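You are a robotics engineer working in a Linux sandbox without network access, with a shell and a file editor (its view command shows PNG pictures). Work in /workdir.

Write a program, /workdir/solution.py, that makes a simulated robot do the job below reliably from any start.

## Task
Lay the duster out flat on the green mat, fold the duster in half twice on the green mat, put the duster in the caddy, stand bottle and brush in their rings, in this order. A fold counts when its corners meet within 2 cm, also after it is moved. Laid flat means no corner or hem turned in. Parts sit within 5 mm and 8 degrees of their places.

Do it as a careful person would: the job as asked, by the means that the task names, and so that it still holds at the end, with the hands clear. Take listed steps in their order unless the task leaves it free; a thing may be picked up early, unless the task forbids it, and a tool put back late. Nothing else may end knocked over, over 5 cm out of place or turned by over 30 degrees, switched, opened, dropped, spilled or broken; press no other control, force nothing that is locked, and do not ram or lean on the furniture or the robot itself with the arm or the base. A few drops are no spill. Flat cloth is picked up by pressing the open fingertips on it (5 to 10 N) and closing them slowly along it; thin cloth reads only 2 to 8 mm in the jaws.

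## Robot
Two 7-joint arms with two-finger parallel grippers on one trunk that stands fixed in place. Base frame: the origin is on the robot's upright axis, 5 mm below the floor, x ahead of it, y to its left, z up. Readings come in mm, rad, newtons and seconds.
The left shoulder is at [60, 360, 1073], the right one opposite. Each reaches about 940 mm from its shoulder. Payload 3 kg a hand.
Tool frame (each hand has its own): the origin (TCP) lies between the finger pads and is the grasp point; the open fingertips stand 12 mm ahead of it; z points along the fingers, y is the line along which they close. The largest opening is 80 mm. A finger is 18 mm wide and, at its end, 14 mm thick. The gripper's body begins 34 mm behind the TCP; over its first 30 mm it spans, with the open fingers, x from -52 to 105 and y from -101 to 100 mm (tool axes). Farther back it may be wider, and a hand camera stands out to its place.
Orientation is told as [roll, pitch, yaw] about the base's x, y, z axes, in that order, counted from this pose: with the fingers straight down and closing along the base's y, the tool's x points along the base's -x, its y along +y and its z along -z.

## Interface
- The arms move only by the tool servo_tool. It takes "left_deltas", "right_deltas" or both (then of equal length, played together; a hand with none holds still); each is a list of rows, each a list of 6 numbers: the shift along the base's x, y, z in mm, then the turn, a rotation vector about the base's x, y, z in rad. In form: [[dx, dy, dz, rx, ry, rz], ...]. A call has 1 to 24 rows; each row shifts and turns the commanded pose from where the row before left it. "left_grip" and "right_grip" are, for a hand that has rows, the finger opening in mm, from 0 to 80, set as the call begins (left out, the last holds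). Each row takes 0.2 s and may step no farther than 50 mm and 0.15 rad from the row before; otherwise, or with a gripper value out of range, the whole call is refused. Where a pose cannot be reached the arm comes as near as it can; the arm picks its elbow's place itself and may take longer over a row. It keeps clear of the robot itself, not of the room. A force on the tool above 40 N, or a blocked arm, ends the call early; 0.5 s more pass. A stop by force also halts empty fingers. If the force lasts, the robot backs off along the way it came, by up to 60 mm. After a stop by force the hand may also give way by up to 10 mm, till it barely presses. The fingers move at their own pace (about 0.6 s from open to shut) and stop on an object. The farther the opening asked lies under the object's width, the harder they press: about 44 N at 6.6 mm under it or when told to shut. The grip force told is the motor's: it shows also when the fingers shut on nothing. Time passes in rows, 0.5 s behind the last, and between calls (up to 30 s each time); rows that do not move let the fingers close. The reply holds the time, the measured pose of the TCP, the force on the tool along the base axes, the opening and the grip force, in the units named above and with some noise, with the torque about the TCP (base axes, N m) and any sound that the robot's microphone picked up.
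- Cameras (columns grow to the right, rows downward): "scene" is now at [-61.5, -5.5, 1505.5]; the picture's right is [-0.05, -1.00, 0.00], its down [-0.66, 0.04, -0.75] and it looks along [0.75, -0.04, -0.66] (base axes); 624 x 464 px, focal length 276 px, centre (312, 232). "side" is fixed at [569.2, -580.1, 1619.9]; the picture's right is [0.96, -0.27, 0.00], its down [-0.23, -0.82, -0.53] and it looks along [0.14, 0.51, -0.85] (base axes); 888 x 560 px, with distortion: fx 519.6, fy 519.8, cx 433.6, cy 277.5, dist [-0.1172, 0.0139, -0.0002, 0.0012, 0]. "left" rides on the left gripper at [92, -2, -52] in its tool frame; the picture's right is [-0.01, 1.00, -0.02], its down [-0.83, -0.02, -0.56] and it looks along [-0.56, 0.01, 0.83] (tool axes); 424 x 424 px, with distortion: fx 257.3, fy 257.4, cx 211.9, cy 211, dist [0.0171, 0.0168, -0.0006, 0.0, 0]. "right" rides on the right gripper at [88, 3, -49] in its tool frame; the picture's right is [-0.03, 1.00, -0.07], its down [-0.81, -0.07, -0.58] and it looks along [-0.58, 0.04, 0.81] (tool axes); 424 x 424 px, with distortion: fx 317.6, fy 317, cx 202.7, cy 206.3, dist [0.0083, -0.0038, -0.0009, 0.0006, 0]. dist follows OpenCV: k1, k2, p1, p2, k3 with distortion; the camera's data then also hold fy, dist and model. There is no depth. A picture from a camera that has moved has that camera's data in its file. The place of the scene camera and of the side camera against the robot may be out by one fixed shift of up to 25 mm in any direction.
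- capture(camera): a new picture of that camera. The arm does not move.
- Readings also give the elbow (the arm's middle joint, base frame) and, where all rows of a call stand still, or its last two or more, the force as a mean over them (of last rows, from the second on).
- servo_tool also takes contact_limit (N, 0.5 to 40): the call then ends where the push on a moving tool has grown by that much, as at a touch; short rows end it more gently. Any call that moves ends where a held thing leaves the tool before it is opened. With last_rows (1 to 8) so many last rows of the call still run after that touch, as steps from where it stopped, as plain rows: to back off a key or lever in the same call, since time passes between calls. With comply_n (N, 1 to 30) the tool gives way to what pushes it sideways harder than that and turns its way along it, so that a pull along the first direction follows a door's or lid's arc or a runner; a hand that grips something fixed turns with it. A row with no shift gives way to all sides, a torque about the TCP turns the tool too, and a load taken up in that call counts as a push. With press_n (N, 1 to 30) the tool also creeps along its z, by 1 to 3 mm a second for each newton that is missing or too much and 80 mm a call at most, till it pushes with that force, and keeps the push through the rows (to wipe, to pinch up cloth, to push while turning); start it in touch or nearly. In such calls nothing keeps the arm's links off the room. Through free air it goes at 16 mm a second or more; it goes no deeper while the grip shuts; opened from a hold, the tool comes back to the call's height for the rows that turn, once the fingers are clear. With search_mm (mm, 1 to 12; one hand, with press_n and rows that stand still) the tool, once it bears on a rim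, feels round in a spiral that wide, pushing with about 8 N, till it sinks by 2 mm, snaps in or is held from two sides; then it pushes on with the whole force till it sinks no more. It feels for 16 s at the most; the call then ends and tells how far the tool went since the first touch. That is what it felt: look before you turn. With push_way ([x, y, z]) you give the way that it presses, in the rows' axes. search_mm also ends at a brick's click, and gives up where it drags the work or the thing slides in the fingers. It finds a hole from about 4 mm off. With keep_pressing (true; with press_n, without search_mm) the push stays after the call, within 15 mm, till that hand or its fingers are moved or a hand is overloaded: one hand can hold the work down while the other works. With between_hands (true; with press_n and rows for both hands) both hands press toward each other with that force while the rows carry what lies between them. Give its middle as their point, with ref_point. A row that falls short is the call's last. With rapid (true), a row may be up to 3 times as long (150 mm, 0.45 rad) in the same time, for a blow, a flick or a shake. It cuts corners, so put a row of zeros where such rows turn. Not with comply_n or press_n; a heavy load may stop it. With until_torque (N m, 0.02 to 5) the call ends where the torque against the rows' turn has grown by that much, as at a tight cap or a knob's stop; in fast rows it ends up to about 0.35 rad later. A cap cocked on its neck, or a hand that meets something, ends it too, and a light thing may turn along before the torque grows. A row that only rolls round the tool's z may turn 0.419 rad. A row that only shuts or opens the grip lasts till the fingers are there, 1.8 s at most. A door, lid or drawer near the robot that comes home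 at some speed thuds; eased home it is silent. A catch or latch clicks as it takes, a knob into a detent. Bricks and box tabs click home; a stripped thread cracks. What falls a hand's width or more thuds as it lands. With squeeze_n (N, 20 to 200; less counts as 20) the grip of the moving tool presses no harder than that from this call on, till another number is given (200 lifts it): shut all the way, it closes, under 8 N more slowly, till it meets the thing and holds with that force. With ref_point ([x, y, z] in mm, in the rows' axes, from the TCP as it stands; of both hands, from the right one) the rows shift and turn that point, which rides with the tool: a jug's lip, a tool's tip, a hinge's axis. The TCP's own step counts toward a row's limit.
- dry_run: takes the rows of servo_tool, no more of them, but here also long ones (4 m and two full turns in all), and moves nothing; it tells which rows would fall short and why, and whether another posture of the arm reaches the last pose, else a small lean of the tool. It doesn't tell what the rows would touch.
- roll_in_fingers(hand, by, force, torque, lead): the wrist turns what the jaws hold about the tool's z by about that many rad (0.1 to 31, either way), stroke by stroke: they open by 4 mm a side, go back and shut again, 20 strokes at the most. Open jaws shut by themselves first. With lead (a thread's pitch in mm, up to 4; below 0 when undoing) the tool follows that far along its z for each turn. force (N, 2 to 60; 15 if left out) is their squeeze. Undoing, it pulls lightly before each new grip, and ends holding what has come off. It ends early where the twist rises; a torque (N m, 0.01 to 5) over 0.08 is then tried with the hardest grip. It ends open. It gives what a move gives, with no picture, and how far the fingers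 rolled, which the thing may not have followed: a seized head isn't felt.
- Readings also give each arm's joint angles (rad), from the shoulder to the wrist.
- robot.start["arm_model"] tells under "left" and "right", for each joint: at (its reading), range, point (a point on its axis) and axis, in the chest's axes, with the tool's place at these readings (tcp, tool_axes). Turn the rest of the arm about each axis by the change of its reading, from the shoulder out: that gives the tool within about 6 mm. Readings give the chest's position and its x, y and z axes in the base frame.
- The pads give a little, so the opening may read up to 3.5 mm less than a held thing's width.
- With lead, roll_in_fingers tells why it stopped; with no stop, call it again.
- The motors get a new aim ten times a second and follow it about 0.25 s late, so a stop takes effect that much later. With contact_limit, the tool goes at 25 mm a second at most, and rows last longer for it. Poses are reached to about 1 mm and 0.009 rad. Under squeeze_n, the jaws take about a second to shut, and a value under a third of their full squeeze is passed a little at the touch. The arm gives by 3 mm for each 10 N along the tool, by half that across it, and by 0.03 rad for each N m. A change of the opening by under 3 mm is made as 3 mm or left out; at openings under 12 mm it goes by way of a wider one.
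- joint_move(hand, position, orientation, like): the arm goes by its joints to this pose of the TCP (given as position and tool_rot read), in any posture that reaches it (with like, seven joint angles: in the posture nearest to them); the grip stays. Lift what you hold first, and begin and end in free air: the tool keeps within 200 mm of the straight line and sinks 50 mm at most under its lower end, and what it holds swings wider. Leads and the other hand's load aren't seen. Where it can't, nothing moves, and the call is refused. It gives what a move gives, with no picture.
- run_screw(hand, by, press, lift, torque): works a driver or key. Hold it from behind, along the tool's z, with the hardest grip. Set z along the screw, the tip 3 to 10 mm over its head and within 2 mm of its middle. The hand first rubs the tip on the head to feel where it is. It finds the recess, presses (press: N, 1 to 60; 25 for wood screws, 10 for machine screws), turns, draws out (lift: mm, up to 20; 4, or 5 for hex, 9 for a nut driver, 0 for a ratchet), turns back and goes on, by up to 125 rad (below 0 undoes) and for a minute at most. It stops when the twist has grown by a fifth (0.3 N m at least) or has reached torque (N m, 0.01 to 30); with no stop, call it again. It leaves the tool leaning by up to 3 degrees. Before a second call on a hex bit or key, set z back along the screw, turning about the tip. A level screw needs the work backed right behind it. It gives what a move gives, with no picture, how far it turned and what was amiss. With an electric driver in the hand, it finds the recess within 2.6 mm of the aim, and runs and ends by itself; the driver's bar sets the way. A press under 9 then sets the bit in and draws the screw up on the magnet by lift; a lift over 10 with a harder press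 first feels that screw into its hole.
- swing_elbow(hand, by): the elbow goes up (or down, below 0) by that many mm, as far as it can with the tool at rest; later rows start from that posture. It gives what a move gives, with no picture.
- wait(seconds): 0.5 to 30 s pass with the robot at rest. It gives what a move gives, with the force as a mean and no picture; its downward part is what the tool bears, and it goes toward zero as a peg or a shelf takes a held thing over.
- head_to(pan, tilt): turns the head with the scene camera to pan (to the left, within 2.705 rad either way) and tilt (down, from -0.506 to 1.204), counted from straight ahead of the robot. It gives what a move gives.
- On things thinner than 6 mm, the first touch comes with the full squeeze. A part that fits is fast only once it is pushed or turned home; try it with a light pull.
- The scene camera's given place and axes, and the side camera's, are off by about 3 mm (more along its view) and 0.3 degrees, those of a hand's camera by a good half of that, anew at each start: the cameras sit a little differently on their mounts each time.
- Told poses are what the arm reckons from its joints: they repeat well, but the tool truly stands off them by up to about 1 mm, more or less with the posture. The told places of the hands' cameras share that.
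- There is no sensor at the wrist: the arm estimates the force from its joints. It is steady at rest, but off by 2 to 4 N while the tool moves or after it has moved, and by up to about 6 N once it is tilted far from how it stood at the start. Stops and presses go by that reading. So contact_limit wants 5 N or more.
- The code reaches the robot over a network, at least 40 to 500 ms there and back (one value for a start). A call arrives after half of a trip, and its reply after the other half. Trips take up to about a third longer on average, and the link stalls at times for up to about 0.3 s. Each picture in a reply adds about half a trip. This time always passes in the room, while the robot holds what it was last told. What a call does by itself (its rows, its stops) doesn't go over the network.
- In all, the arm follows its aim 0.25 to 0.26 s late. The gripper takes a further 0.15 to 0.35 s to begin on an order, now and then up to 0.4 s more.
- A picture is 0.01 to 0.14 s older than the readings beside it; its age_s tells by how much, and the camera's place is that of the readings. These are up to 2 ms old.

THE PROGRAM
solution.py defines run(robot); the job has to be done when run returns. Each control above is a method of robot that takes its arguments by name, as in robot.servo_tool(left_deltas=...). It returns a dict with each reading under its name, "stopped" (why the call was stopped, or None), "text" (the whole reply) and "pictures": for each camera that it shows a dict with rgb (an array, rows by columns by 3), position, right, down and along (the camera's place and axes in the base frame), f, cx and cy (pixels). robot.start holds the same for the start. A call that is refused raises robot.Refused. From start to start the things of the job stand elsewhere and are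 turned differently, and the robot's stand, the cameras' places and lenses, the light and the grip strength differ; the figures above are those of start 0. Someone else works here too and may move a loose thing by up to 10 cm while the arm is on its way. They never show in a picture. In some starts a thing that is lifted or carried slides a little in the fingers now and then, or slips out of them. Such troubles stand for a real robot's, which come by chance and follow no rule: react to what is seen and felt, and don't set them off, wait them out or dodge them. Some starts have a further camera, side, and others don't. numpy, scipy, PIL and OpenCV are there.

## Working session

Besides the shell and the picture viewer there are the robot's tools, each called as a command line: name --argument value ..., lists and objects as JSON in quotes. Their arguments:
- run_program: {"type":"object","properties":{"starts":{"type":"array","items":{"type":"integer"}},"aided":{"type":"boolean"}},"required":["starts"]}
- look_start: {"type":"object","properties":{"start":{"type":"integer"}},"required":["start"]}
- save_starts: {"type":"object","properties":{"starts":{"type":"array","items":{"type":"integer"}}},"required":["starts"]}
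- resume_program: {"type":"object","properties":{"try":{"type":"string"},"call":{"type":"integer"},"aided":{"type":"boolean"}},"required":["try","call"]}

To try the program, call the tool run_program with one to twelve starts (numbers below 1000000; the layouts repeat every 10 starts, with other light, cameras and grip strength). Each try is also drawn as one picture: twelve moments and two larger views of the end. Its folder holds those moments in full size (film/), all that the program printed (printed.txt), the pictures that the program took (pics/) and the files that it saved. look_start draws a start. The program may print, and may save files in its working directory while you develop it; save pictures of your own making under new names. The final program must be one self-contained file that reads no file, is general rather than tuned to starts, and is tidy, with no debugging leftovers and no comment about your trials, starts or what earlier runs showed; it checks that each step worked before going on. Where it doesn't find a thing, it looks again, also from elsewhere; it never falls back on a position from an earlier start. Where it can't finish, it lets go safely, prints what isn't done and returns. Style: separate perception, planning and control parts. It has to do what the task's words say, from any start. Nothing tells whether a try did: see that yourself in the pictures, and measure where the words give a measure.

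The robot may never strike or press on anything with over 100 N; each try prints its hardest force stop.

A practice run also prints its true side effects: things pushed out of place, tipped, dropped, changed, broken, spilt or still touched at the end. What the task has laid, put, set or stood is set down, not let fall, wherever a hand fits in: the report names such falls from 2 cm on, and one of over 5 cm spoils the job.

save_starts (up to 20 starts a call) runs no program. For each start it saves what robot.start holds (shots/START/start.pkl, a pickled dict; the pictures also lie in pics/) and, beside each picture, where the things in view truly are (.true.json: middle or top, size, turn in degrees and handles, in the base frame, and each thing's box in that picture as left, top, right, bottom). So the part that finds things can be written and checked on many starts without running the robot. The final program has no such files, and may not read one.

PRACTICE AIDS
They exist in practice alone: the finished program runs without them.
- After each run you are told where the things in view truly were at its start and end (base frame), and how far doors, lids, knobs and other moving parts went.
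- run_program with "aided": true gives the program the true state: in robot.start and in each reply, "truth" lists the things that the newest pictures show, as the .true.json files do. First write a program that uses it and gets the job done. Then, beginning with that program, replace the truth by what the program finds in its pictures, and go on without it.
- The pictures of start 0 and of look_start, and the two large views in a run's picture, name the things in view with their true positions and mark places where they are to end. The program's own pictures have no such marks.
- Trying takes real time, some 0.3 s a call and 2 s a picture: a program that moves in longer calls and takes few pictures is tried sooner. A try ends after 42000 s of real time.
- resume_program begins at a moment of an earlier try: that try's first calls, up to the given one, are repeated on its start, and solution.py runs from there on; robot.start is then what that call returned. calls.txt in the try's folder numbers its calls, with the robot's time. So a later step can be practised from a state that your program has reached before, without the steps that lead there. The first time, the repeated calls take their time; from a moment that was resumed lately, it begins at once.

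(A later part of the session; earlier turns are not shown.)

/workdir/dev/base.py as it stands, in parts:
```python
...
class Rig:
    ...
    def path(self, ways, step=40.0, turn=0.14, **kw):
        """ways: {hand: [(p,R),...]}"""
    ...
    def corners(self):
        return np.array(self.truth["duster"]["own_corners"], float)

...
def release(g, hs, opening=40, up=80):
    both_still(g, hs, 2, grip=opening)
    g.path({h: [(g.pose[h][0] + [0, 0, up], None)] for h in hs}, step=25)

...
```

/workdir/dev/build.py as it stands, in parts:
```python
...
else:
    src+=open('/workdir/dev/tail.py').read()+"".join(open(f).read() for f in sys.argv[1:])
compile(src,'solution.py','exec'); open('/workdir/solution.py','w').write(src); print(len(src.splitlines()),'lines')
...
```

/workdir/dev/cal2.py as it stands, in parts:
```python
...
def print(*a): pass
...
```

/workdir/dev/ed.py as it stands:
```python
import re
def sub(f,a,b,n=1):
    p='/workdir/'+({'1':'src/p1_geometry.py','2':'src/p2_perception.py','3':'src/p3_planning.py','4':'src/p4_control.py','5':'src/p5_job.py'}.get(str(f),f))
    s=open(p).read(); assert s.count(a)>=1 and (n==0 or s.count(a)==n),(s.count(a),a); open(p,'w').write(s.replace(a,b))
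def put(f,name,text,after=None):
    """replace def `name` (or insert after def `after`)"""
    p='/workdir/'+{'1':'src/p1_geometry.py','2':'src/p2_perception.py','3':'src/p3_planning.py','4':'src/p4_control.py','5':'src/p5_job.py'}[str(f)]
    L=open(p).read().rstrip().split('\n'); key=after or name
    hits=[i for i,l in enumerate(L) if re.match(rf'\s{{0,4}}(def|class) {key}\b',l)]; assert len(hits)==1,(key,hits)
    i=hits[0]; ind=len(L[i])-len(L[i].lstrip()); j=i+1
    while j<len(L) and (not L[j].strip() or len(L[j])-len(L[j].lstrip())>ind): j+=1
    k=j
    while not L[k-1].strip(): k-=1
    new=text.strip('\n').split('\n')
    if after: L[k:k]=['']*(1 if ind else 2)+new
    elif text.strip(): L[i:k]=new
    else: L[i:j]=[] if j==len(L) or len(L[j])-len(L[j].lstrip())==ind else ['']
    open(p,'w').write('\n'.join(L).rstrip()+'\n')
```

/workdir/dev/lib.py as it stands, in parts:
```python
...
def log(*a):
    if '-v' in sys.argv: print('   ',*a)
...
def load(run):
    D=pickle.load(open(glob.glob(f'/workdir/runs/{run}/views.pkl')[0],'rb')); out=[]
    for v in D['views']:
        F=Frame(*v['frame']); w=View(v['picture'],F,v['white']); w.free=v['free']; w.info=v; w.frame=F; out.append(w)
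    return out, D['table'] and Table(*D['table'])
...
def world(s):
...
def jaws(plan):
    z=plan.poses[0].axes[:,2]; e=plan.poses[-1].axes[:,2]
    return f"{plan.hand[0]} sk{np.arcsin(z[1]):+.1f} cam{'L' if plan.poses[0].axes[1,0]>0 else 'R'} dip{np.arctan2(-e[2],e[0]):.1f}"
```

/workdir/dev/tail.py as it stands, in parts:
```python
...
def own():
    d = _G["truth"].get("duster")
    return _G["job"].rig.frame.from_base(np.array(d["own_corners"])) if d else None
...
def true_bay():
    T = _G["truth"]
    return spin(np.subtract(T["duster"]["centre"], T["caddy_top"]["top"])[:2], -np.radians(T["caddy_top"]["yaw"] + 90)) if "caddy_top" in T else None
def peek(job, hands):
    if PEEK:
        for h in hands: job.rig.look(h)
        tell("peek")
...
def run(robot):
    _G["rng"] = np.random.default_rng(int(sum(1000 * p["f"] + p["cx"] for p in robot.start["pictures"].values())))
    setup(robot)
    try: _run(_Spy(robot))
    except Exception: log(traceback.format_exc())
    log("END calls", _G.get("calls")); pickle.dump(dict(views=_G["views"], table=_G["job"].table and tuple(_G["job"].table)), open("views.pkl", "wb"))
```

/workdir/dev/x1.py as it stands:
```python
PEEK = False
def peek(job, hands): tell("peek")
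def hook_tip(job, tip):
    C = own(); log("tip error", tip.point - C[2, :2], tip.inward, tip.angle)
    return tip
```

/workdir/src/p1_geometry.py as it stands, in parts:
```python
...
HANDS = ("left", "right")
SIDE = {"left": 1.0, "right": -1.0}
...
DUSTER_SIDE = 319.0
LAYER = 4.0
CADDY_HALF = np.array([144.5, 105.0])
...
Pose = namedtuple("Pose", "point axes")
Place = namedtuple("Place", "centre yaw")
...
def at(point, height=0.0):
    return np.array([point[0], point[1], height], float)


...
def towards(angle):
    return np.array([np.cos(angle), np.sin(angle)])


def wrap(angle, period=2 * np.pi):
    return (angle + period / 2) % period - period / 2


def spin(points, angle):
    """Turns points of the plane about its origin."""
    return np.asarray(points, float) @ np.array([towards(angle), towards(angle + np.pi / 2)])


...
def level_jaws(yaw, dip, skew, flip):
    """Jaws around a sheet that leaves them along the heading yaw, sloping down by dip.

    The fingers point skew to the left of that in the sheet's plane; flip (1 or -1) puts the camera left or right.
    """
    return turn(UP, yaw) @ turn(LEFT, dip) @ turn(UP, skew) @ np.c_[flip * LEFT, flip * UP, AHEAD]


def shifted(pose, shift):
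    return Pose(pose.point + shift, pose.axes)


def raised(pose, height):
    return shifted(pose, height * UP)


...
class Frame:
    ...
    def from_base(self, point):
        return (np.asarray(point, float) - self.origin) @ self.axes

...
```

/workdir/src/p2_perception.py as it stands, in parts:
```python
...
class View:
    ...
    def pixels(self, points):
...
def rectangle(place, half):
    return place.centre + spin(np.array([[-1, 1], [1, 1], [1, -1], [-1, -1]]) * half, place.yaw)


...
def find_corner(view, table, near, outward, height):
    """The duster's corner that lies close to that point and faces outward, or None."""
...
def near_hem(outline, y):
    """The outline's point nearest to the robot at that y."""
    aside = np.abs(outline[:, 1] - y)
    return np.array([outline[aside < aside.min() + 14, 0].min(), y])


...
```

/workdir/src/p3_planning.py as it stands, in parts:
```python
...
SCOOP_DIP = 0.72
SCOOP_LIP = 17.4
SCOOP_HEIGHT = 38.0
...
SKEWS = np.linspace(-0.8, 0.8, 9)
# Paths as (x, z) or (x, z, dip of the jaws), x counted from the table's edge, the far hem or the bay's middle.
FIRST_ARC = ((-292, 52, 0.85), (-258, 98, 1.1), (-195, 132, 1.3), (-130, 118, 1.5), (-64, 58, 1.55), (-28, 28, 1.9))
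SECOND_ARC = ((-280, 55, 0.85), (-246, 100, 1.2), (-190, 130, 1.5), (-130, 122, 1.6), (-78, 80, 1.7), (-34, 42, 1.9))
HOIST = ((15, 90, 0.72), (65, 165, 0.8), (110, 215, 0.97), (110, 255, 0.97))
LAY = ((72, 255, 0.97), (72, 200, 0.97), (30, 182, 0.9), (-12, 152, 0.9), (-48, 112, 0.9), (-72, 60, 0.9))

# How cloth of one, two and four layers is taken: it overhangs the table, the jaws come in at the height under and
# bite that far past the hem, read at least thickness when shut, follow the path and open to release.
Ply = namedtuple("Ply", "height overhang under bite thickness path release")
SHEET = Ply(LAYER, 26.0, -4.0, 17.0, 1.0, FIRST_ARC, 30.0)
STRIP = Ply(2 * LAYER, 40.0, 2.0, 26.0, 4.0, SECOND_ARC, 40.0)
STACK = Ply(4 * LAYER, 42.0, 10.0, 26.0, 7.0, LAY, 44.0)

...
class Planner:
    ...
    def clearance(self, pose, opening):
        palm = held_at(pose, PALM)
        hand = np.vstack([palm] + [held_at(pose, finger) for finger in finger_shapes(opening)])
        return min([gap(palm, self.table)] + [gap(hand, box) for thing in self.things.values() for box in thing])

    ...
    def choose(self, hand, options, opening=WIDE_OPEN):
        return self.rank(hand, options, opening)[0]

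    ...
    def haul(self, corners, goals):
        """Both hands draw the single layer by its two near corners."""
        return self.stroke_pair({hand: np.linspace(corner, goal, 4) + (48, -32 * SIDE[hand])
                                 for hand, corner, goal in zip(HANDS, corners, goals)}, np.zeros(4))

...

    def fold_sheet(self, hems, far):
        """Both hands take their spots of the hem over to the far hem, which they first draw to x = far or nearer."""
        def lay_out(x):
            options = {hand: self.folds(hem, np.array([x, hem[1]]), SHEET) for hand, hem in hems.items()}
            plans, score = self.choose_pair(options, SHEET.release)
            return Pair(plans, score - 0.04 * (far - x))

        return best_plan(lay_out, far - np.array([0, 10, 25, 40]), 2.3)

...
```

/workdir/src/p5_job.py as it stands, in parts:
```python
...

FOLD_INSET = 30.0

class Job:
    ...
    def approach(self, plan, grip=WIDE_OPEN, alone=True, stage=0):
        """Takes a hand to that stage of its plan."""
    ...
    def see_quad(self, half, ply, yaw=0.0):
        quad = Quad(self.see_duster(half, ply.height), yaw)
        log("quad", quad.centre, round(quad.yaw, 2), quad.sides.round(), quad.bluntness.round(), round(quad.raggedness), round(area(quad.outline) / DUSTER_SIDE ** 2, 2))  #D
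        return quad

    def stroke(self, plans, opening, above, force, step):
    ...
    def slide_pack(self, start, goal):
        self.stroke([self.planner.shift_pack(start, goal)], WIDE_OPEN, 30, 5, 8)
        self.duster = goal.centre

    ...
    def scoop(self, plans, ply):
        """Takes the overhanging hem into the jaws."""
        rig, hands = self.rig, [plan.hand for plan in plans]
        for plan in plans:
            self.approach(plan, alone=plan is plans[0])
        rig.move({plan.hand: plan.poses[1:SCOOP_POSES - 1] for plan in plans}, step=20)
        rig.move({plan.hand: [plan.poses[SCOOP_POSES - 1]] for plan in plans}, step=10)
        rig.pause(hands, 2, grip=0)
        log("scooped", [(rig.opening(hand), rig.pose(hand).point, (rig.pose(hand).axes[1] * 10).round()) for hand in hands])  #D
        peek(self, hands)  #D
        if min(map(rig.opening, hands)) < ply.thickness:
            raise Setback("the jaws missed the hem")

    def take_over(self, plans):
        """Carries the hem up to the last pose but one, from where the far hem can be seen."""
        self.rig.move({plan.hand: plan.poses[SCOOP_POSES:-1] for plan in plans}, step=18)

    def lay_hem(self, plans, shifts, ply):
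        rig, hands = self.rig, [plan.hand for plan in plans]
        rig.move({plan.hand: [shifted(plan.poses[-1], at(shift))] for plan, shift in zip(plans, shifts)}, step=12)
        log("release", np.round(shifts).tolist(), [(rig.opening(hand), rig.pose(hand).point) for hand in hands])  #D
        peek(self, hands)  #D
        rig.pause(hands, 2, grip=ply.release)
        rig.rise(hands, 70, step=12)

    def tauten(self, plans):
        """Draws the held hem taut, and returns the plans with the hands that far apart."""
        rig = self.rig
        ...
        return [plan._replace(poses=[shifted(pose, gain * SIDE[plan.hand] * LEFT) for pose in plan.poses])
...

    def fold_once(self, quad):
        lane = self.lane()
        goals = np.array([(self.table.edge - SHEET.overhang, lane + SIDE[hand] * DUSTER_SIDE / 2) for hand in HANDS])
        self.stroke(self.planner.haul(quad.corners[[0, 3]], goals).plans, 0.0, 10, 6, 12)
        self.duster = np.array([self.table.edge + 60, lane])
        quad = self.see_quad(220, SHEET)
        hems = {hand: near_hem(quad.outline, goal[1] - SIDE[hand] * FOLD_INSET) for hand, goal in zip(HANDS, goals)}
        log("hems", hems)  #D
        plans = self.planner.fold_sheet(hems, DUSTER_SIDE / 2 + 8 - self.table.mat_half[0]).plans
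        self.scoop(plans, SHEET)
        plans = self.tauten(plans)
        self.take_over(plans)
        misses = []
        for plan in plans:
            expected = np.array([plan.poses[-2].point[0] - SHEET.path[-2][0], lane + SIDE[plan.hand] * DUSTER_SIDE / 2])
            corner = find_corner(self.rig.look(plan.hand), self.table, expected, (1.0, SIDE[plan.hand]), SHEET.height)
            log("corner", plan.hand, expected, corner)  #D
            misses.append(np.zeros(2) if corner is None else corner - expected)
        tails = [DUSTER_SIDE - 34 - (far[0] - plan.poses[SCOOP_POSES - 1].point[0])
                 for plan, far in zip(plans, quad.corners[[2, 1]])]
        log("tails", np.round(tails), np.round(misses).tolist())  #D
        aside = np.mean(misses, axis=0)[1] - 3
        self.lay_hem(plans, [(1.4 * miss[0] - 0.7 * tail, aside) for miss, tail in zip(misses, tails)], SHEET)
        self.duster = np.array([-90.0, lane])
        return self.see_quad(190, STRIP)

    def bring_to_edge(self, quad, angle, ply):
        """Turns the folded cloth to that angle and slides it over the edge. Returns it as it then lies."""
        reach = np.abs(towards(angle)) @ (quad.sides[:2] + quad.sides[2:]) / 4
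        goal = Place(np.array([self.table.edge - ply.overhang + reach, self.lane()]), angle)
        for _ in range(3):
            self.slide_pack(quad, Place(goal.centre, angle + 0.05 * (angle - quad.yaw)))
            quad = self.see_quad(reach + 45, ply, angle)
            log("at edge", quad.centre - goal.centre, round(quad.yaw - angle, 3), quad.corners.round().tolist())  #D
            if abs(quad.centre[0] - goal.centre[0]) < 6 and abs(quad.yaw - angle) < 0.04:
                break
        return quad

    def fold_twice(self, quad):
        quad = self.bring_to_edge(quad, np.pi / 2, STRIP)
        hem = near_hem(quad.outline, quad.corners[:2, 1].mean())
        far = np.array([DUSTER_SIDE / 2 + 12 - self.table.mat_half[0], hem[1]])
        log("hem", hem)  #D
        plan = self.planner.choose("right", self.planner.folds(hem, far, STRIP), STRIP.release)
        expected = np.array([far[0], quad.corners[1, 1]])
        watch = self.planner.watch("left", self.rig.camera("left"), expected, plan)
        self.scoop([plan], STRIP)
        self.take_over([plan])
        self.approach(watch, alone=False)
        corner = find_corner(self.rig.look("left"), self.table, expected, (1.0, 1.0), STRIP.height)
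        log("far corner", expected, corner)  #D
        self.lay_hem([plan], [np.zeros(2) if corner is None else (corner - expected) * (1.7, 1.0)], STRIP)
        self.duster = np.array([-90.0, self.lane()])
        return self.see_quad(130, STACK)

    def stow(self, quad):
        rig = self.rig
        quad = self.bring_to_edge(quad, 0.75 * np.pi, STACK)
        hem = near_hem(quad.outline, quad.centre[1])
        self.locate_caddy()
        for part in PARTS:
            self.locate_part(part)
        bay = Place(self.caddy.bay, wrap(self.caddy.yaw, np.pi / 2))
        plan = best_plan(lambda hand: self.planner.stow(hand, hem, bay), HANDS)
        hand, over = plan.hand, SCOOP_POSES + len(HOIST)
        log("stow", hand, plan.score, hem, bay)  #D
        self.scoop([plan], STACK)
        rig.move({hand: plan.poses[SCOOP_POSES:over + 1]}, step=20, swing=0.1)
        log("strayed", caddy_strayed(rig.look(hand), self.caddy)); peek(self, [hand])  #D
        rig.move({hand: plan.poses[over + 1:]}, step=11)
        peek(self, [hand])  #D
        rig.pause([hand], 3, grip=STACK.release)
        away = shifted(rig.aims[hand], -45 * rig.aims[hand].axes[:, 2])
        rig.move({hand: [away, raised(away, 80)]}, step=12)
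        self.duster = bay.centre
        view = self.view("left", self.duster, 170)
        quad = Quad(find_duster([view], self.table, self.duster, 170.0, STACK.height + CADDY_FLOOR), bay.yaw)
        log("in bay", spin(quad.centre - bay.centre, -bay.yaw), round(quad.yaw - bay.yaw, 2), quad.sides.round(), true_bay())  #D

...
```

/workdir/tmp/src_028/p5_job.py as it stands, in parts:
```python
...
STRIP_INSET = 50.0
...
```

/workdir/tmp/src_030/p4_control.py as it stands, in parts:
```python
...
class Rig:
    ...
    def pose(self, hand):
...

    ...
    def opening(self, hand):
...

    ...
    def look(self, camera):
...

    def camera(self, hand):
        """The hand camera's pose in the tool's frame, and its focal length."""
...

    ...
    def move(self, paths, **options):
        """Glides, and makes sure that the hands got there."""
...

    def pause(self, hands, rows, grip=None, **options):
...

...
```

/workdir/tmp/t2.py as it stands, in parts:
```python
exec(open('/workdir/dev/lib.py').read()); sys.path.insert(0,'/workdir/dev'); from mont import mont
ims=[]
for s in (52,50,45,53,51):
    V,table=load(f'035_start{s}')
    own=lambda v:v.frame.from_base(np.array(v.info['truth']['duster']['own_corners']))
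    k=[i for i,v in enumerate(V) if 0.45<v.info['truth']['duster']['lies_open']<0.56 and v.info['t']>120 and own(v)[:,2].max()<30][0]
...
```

```bash
cd /workdir && cat > tmp/a1.py <<'E'
exec(open('/workdir/dev/lib.py').read())
ims=[]
for s in (45,50,52,53,54,56,57,59):
    V,T=load(f'035_start{s}')
    L=open(f'/workdir/runs/035_start{s}/log.txt').read().split('\n')
    i=[k for k,l in enumerate(L) if '] far corner' in l][0]; t=float(L[i].split('/')[1].split(']')[0])
    v=min(V,key=lambda v:abs(v.info['t']-t)); im=v.picture['rgb'][...,::-1].copy()
    C=v.frame.from_base(np.array(v.info['truth']['duster']['own_corners']))
    print(s,L[i][13:],C.round().tolist(),L[i+1][13:].replace('array',''))
    for i,p in enumerate(v.pixels(C)): cv2.circle(im,tuple(int(x) for x in p),4,(255,0,0),1); cv2.putText(im,str(i),(int(p[0])+6,int(p[1])),0,.5,(255,0,0))
    cv2.putText(im,f"{s} {v.info['camera']}",(5,15),0,.5,(0,255,255)); ims.append(im)
cv2.imwrite('/workdir/tmp/m.png',np.vstack([np.hstack(ims[:4]),np.hstack(ims[4:8])]))
E
python tmp/a1.py
```

```text
45 far corner [-8.  40.4] [-22.6  53.8] [[-17.0, 34.0, 20.0], [-24.0, 48.0, 3.0], [-126.0, 15.0, 83.0], [-81.0, 40.0, 97.0]] release [[-25.0, 13.0]] [(5.8, ([-66.7, -24.6,  42. ]))]
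50 far corner [-9.5 40.7] [-9.8 45.8] [[-8.0, 27.0, 22.0], [-12.0, 42.0, 3.0], [-66.0, 34.0, 78.0], [-58.0, 34.0, 83.0]] release [[-0.0, 5.0]] [(4.9, ([-42.8, -32.5,  42.6]))]
52 far corner [-8.  52.6] [-13.5  49.5] [[-11.0, 20.0, 19.0], [-14.0, 40.0, 3.0], [-111.0, 48.0, 77.0], [-47.0, 42.0, 74.0]] release [[-9.0, -3.0]] [(5.8, ([-50.3, -24.8,  42.8]))]
53 far corner [-7.5 22.6] [-11.   25.9] [[-4.0, 10.0, 27.0], [-9.0, 20.0, 3.0], [-78.0, 15.0, 91.0], [-58.0, 25.0, 76.0]] release [[-6.0, 3.0]] [(5.2, ([-48.5, -52.7,  43.4]))]
54 far corner [-9.  28.6] [-9.7 36.1] [[-13.0, 16.0, 17.0], [-12.0, 31.0, 3.0], [-101.0, 17.0, 100.0], [-43.0, 6.0, 79.0]] release [[-1.0, 7.0]] [(6.7, ([-43.4, -38.4,  41.1]))]
56 far corner [-10.   45.8] [ 5.1 39. ] [[6.0, 31.0, 16.0], [4.0, 36.0, 3.0], [-73.0, 43.0, 66.0], [-64.0, 38.0, 69.0]] release [[26.0, -7.0]] [(5.1, ([-19.3, -36.6,  41.7]))]
57 far corner [-9.  46.3] [ 3.1 36.6] [[2.0, 35.0, 10.0], [4.0, 32.0, 3.0], [-80.0, 45.0, 76.0], [-56.0, 29.0, 73.0]] release [[21.0, -10.0]] [(5.5, ([-22.1, -36.8,  42.4]))]
59 far corner [-8.5 47. ] [-20.9  60.2] [[-14.0, 29.0, 14.0], [-21.0, 49.0, 3.0], [-110.0, 36.0, 96.0], [-44.0, 26.0, 61.0]] release [[-21.0, 13.0]] [(6.3, ([-63.6, -14.5,  40.3]))]
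```

View /workdir/tmp/m.png

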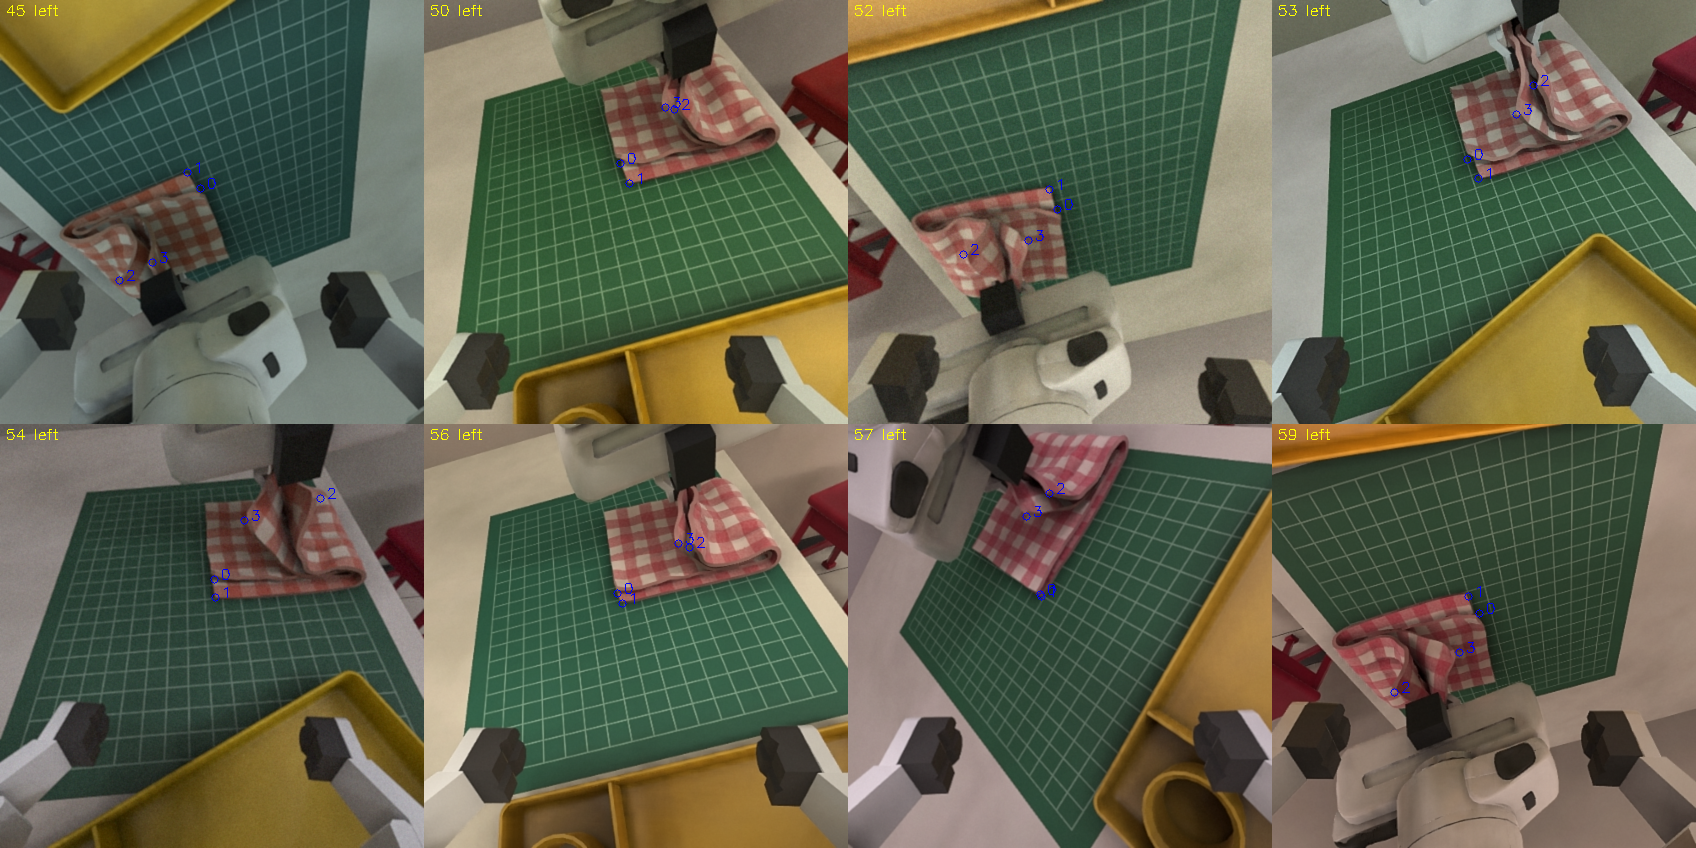

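```bash
cd /workdir && cp -r src tmp/src_035 && cat > tmp/e.py <<'E'
exec(open('/workdir/dev/ed.py').read())
sub(3,'SCOOP_LIP = 17.4','SCOOP_REACH = 10.4')
sub(3,'(-64, 58, 1.55), (-28, 28, 1.9))','(-64, 58, 1.55), (-25, 28, 1.9))')
sub(3,'(-78, 80, 1.7), (-34, 42, 1.9))','(-82, 80, 1.7), (-28, 42, 1.9))')
sub(3,'LAY = ((72, 255, 0.97), (72, 200, 0.97), (30, 182, 0.9), (-12, 152, 0.9), (-48, 112, 0.9), (-72, 60, 0.9))',
'''LAY = ((80, 255, 0.97), (80, 200, 0.97), (42, 182, 0.9), (2, 152, 0.9), (-34, 112, 0.9), (-58, 60, 0.9),
       (-100, 92, 0.9))''')
sub(3,'''# How cloth of one, two and four layers is taken: it overhangs the table, the jaws come in at the height under and
# bite that far past the hem, read at least thickness when shut, follow the path and open to release.
Ply = namedtuple("Ply", "height overhang under bite thickness path release")
SHEET = Ply(LAYER, 26.0, -4.0, 17.0, 1.0, FIRST_ARC, 30.0)
STRIP = Ply(2 * LAYER, 40.0, 2.0, 26.0, 4.0, SECOND_ARC, 40.0)
STACK = Ply(4 * LAYER, 42.0, 10.0, 26.0, 7.0, LAY, 44.0)''','''# How cloth of one, two and four layers is taken: it overhangs the table, the jaws come in at the height under,
# read at least thickness when shut, follow the path and open to release.
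Ply = namedtuple("Ply", "height overhang under thickness path release")
SHEET = Ply(LAYER, 25.0, -4.0, 1.0, FIRST_ARC, 30.0)
STRIP = Ply(2 * LAYER, 35.0, 2.0, 4.0, SECOND_ARC, 40.0)
STACK = Ply(4 * LAYER, 42.0, 10.0, 7.0, LAY, 36.0)''')
put(3,'scoop','''
    def scoop(self, y, ply, axes):
        """Down before the table's edge, in under the overhanging hem at that y, and up to the grip."""
        return [Pose(np.array([self.edge + SCOOP_REACH + back, y, z]), axes)
                for back, z in ((-65, 110), (-60, ply.under), (0, ply.under), (0, SCOOP_HEIGHT))]
''')
put(3,'folds','''
    def folds(self, y, far_hem, ply):
        """Options that scoop up the hem at that y and take it over to that spot of the far hem."""
        options = []
        for lift, steepest, skew, flip in product((0, 9, 18), (1.9, 1.7, 1.5, 1.3), SKEWS, (1, -1)):
            arc = [*ply.path[:-1], np.add(ply.path[-1], (-lift, lift, 0))]
            poses = self.scoop(y, ply, level_jaws(0.0, SCOOP_DIP, skew, flip)) + [
                Pose(at(far_hem + (x, 0), z), level_jaws(0.0, min(dip, steepest), skew, flip)) for x, z, dip in arc]
            options.append((0.8 * skew ** 2 - 0.8 * steepest + 0.03 * lift, poses))
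        return options
''')
sub(3,'''    def fold_sheet(self, hems, far):
        """Both hands take their spots of the hem over to the far hem, which they first draw to x = far or nearer."""
        def lay_out(x):
            options = {hand: self.folds(hem, np.array([x, hem[1]]), SHEET) for hand, hem in hems.items()}''',
'''    def fold_sheet(self, grips, far):
        """Both hands take the hem at their y over to the far hem, which they first draw to x = far or nearer."""
        def lay_out(x):
            options = {hand: self.folds(y, np.array([x, y]), SHEET) for hand, y in grips.items()}''')
put(3,'stow','''
    def stow(self, hand, y, bay):
        """Scoops the stack up by its loose corners, carries it hanging and lays it along a diagonal of the bay."""
        options = []
        for skew, flip, yaw, steeper in product(SKEWS, (1, -1), bay.yaw + np.array([-1, 1]) * np.pi / 4, (0.0, 0.15)):
            poses = self.scoop(y, STACK, level_jaws(0.0, SCOOP_DIP, skew, flip))
            poses += [Pose(np.array([self.edge + x, y, z]), level_jaws(0.0, dip, skew, flip)) for x, z, dip in HOIST]
            poses += [Pose(at(bay.centre + x * towards(yaw), z), level_jaws(yaw, dip + steeper, skew, flip))
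                      for x, z, dip in STACK.path]
            options.append((0.8 * skew ** 2 + steeper, poses))
        return self.choose(hand, options, STACK.release)
''')
sub(5,'FOLD_INSET = 30.0','SHEET_INSET = 35.0\nSTRIP_INSET = 58.0')
put(5,'fold_once','''
    def fold_once(self, quad):
        lane = self.lane()
        goals = np.array([(self.table.edge - SHEET.overhang, lane + SIDE[hand] * DUSTER_SIDE / 2) for hand in HANDS])
        self.stroke(self.planner.haul(quad.corners[[0, 3]], goals).plans, 0.0, 10, 6, 12)
        self.duster = np.array([self.table.edge + 60, lane])
        quad = self.see_quad(220, SHEET)
        grips = {hand: goal[1] - SIDE[hand] * SHEET_INSET for hand, goal in zip(HANDS, goals)}
        log("hems", [near_hem(quad.outline, y)[0] - self.table.edge for y in grips.values()])  #D
        plans = self.planner.fold_sheet(grips, DUSTER_SIDE / 2 + 8 - self.table.mat_half[0]).plans
        self.scoop(plans, SHEET)
        plans = self.tauten(plans)
        self.take_over(plans)
        misses = []
        for plan in plans:
            expected = np.array([plan.poses[-2].point[0] - SHEET.path[-2][0], lane + SIDE[plan.hand] * DUSTER_SIDE / 2])
            corner = find_corner(self.rig.look(plan.hand), self.table, expected, (1.0, SIDE[plan.hand]), SHEET.height)
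            log("corner", plan.hand, expected, corner)  #D
            misses.append(np.zeros(2) if corner is None else corner - expected)
        rec("miss1", misses=misses, hems=[near_hem(quad.outline, grips[p.hand])[0] - self.table.edge for p in plans])  #D
        aside = np.mean(misses, axis=0)[1] - 5
        self.lay_hem(plans, [(1.3 * miss[0], aside) for miss in misses], SHEET)
        self.duster = np.array([-90.0, lane])
        return self.see_quad(190, STRIP)
''')
put(5,'bring_to_edge','''
    def bring_to_edge(self, quad, angle, ply):
        """Turns the folded cloth to that angle and slides it over the edge. Returns it as it then lies."""
        shape = spin(quad.corners - quad.centre, angle - quad.yaw)
        goal = np.array([self.table.edge - ply.overhang - np.abs(shape[:, 0]).max() * -1, self.lane()])
        goal[0] = self.table.edge - ply.overhang + np.ptp(shape[:, 0]) / 2
        on_mat, centre = shape[:, 0] > -40, quad.centre
        for _ in range(3):
            self.slide_pack(Place(centre, quad.yaw), Place(goal, angle + 0.05 * (angle - quad.yaw)))
            quad = self.see_quad(shape[:, 0].max() + 55, ply, angle)
            centre = (quad.corners - shape)[on_mat].mean(axis=0)
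            log("at edge", centre - goal, round(quad.yaw - angle, 3), quad.corners.round().tolist())  #D
            if abs(centre[0] - goal[0]) < 5 and abs(quad.yaw - angle) < 0.05:
                break
        rec(f"edge{ply.height / LAYER:.0f}", err=centre - goal, yaw=quad.yaw - angle, corners=quad.corners)  #D
        return quad
''')
put(5,'fold_twice','''
    def fold_twice(self, quad):
        rec("fold1", corners=quad.corners)  #D
        quad = self.bring_to_edge(quad, np.pi / 2, STRIP)
        y = quad.corners[1, 1] - STRIP_INSET
        drift = 0.5 * (y - quad.centre[1])
        far = np.array([DUSTER_SIDE / 2 + 12 - self.table.mat_half[0], y + drift])
        plan = self.planner.choose("right", self.planner.folds(y, far, STRIP), STRIP.release)
        expected = far + (0, STRIP_INSET)
        watch = self.planner.watch("left", self.rig.camera("left"), expected, plan)
        self.scoop([plan], STRIP)
        self.take_over([plan])
        self.approach(watch, alone=False)
        corner = find_corner(self.rig.look("left"), self.table, expected, (1.0, 1.0), STRIP.height)
        log("far corner", expected, corner); rec("miss2", misses=[np.full(2, np.nan) if corner is None else corner - expected])  #D
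        self.lay_hem([plan], [np.zeros(2) if corner is None else (corner - expected) * (1.7, 1.0)], STRIP)
        self.duster = np.array([-90.0, self.lane()])
        return self.see_quad(130, STACK)
''')
sub(5,'''        quad = self.bring_to_edge(quad, 0.75 * np.pi, STACK)
        hem = near_hem(quad.outline, quad.centre[1])
''','''        rec("fold2", corners=quad.corners)  #D
        quad = self.bring_to_edge(quad, 0.75 * np.pi, STACK)
        hem = quad.corners[1, 1]
''')
sub(5,'''        rig.move({hand: plan.poses[over + 1:]}, step=11)
        peek(self, [hand])  #D
        rig.pause([hand], 3, grip=STACK.release)
        away = shifted(rig.aims[hand], -45 * rig.aims[hand].axes[:, 2])
        rig.move({hand: [away, raised(away, 80)]}, step=12)''','''        rig.move({hand: plan.poses[over + 1:-1]}, step=11)
        peek(self, [hand]); rec("release4", hands=[hand])  #D
        rig.pause([hand], 3, grip=STACK.release)
        rig.move({hand: [plan.poses[-1], raised(plan.poses[-1], 80)]}, step=8)''')
sub(5,'quad.sides.round(), true_bay())  #D','quad.sides.round(), true_bay()); rec("bay", off=true_bay(), yaw=quad.yaw - bay.yaw)  #D')
sub(5,'''        peek(self, hands)  #D
        if min(map''','''        peek(self, hands); rec(f"scoop{ply.height / LAYER:.0f}", hands=hands)  #D
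        if min(map''')
sub(5,'''        peek(self, hands)  #D
        rig.pause(hands, 2, grip=ply.release)''','''        peek(self, hands); rec(f"release{ply.height / LAYER:.0f}", hands=hands)  #D
        rig.pause(hands, 2, grip=ply.release)''')
sub(5,'''        goal = np.array([self.table.edge - ply.overhang - np.abs(shape[:, 0]).max() * -1, self.lane()])
        goal[0] = self.table.edge - ply.overhang + np.ptp(shape[:, 0]) / 2
''','''        goal = np.array([self.table.edge - ply.overhang + np.ptp(shape[:, 0]) / 2, self.lane()])
''')
sub('dev/tail.py','def peek(job, hands):','''_REC = {}
def rec(key, **kw):
    rig = _G["job"].rig; d = _G["truth"].get("duster")
    _REC[key] = dict(kw, C=own(), centre=d and rig.frame.from_base(d["centre"]), pose={h: tuple(rig.pose(h)) for h in HANDS}, w={h: rig.opening(h) for h in HANDS}, call=_G.get("calls"), view=len(_G["views"]), edge=_G["job"].table.edge)
def peek(job, hands):''')
sub('dev/tail.py','log("END calls", _G.get("calls"));','log("END calls", _G.get("calls")); pickle.dump(_REC, open("rec.pkl", "wb"));')
E
python tmp/e.py && cat > dev/rs.py <<'E'
import sys,glob,pickle,numpy as np
from scipy.spatial.distance import cdist
np.set_printoptions(precision=1,suppress=True,linewidth=200,legacy='1.25')
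def I(v): return ','.join(f'{x:+.0f}' for x in np.ravel(v))
def stk(r):
    C=r['C']; d=C.mean(0)-r['centre']; a=np.arctan2(d[1],d[0])-np.pi/4; c,s=np.cos(a),np.sin(a)
    return (C-C[1])@np.array([[c,-s,0],[s,c,0],[0,0,1]])
def S(r):
    D=stk(r); return ' '.join(I(D[i,:2]) for i in (0,3,2))+f" ={cdist(D[:,:2],D[:,:2]).max():.0f}/{cdist(D,D).max():.0f}"
def J(r,h):
    p,A=r['pose'][h]; n=A[:,1]*np.sign(A[0,1]); return f"{h[0]} z{p[2]:.0f} d{np.arctan2(np.hypot(*n[:2]),n[2]):.1f} s{np.arcsin(np.cross([0,0,1],n)@A[:,2]/np.hypot(*n[:2])):+.1f}"
def recs(names):
    for n in names:
        for d in sorted(glob.glob(f'/workdir/runs/{n}_*')):
            try: yield d.split('start')[-1],pickle.load(open(d+'/rec.pkl','rb'))
            except FileNotFoundError: print(d,'no rec')
if __name__=='__main__':
    R=list(recs([a for a in sys.argv[1:] if a[0]!='-'])); Q='-q' in sys.argv; P=(lambda *a:None) if Q else print
    print('fold1'); T=[]
    for s,r in R:
        if 'fold1' not in r: print(s,'-'); continue
        o=[]; row=[]
        for k,(h,n,f) in enumerate((('right',0,1),('left',3,2))):
            p=r['release1']['pose'][h][0]; C=r['fold1']['C']; row+=[*(C[n]-C[f])]
            o.append(f"{J(r['release1'],h)} hem{r['miss1']['hems'][k]:.0f} miss {I(r['miss1']['misses'][k])} l{r['release1']['C'][n,2]-p[2]:.0f} t-x {C[n,0]-p[0]:.0f} gap {I(C[n]-C[f])}")
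        P(s,' | '.join(o)); T.append(row)
    print('mean',np.mean(T,0),'sd',np.std(T,0)); print('fold2'); T=[]
    for s,r in R:
        if 'fold2' not in r: print(s,'-'); continue
        h=r['release2']['hands'][0]; p=r['release2']['pose'][h][0]; C=r['fold2']['C']; T.append(stk(r['fold2'])[[0,3,2],:2].ravel())
        P(s,J(r['release2'],h),f"w{r['scoop2']['w'][h]} err{I(r['edge2']['err'][0])} yaw{r['edge2']['yaw']:+.2f} miss",I(r['miss2']['misses'][0]),'held',I(r['release2']['C'][3]-p),I(r['release2']['C'][2]-p),'t-x',I((C[3]-p)[:2]),'|',S(r['fold2']))
    print('mean',np.mean(T,0),'sd',np.std(T,0)); print('stow'); T=[]; U=[]
    for s,r in R:
        if 'bay' not in r: print(s,'-'); continue
        h=r['release4']['hands'][0]; T.append(stk(r['bay'])[[0,3,2],:2].ravel()); U.append(T[-1]-stk(r['fold2'])[[0,3,2],:2].ravel())
        P(s,J(r['release4'],h),f"w{r['scoop4']['w'][h]} edge",S(r['edge4']),'| bay',S(r['bay']),'off',I(r['bay']['off']),f"{r['bay']['yaw']:+.2f}")
    print('mean',np.mean(T,0),'sd',np.std(T,0)); print('change',np.mean(U,0),'sd',np.std(U,0))
E
python dev/build.py dev/x1.py && cat > tmp/t.py <<'E'
exec(open('/workdir/dev/lib.py').read())
for s in range(10):
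    P,C,parts,F=world(s); lane=min(-34.5,rectangle(C,CADDY_HALF)[:,1].min()-184.5)
    bay=Place(C.bay,wrap(C.yaw,np.pi/2)); o=[]
    for h in HANDS:
        try:
            p=P.stow(h,lane,bay); n=p.poses[-2].axes[:,1]; o.append(f"{jaws(p)} {np.arccos(abs(n[2])):.2f} {p.score:.2f} clr {min(P.clearance(q,36) for q in p.poses):.0f}")
        except Setback: o.append('-')
    pr=P.fold_sheet({h:lane+SIDE[h]*(159.5-35) for h in HANDS},-12.5)
    p2=P.choose('right',P.folds(lane+22,np.array([-8.5,lane+33]),STRIP),40)
    print(s,o,[jaws(p)+f" z{p.poses[-1].point[2]:.0f}" for p in pr.plans],jaws(p2),p2.poses[-1].point[2])
E
python tmp/t.py
```

```text
1433 lines
0 ['l sk+0.0 camL dip1.2 1.05 1.30 clr 15', 'r sk-0.4 camR dip0.9 1.05 0.85 clr 12'] ['r sk+0.4 camL dip1.9 z28', 'l sk+0.0 camL dip1.5 z28'] r sk-0.2 camR dip1.9 42.0
1 ['l sk+0.0 camL dip1.3 1.05 1.30 clr 15', '-'] ['r sk-0.2 camR dip1.9 z28', 'l sk+0.0 camL dip1.9 z28'] r sk-0.2 camR dip1.7 42.0
2 ['l sk+0.0 camL dip1.2 1.05 1.30 clr 15', '-'] ['r sk-0.2 camR dip1.9 z28', 'l sk+0.0 camL dip1.5 z28'] r sk-0.2 camR dip1.9 42.0
3 ['-', 'r sk+0.2 camL dip1.6 1.05 0.70 clr 14'] ['r sk+0.2 camL dip1.9 z28', 'l sk-0.2 camL dip1.3 z46'] r sk-0.2 camR dip1.9 42.0
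4 ['l sk+0.0 camL dip1.4 1.05 1.30 clr 15', 'r sk+0.0 camR dip1.1 1.05 0.89 clr 15'] ['r sk-0.2 camR dip1.9 z28', 'l sk+0.0 camL dip1.3 z28'] r sk-0.2 camR dip1.9 42.0
5 ['l sk+0.0 camL dip1.3 1.05 1.30 clr 15', 'r sk-0.6 camR dip0.7 0.90 0.48 clr 4'] ['r sk+0.4 camL dip1.9 z28', 'l sk+0.0 camL dip1.3 z28'] r sk-0.4 camR dip1.9 42.0
6 ['l sk+0.0 camL dip1.2 1.05 1.30 clr 15', '-'] ['r sk-0.2 camR dip1.9 z28', 'l sk+0.0 camL dip1.5 z28'] r sk-0.2 camR dip1.9 42.0
7 ['l sk+0.0 camL dip1.2 1.05 1.30 clr 15', 'r sk-0.4 camR dip0.9 1.05 0.81 clr 12'] ['r sk+0.4 camL dip1.9 z28', 'l sk+0.0 camL dip1.7 z28'] r sk-0.2 camR dip1.9 42.0
8 ['l sk+0.0 camL dip1.2 1.05 1.30 clr 15', '-'] ['r sk-0.2 camR dip1.9 z28', 'l sk+0.0 camL dip1.9 z28'] r sk-0.2 camR dip1.9 42.0
9 ['l sk+0.0 camL dip1.1 1.05 1.30 clr 15', 'r sk-0.4 camR dip0.8 0.90 0.67 clr 5'] ['r sk-0.2 camR dip1.9 z28', 'l sk+0.0 camL dip1.3 z28'] r sk-0.2 camR dip1.9 42.0
```

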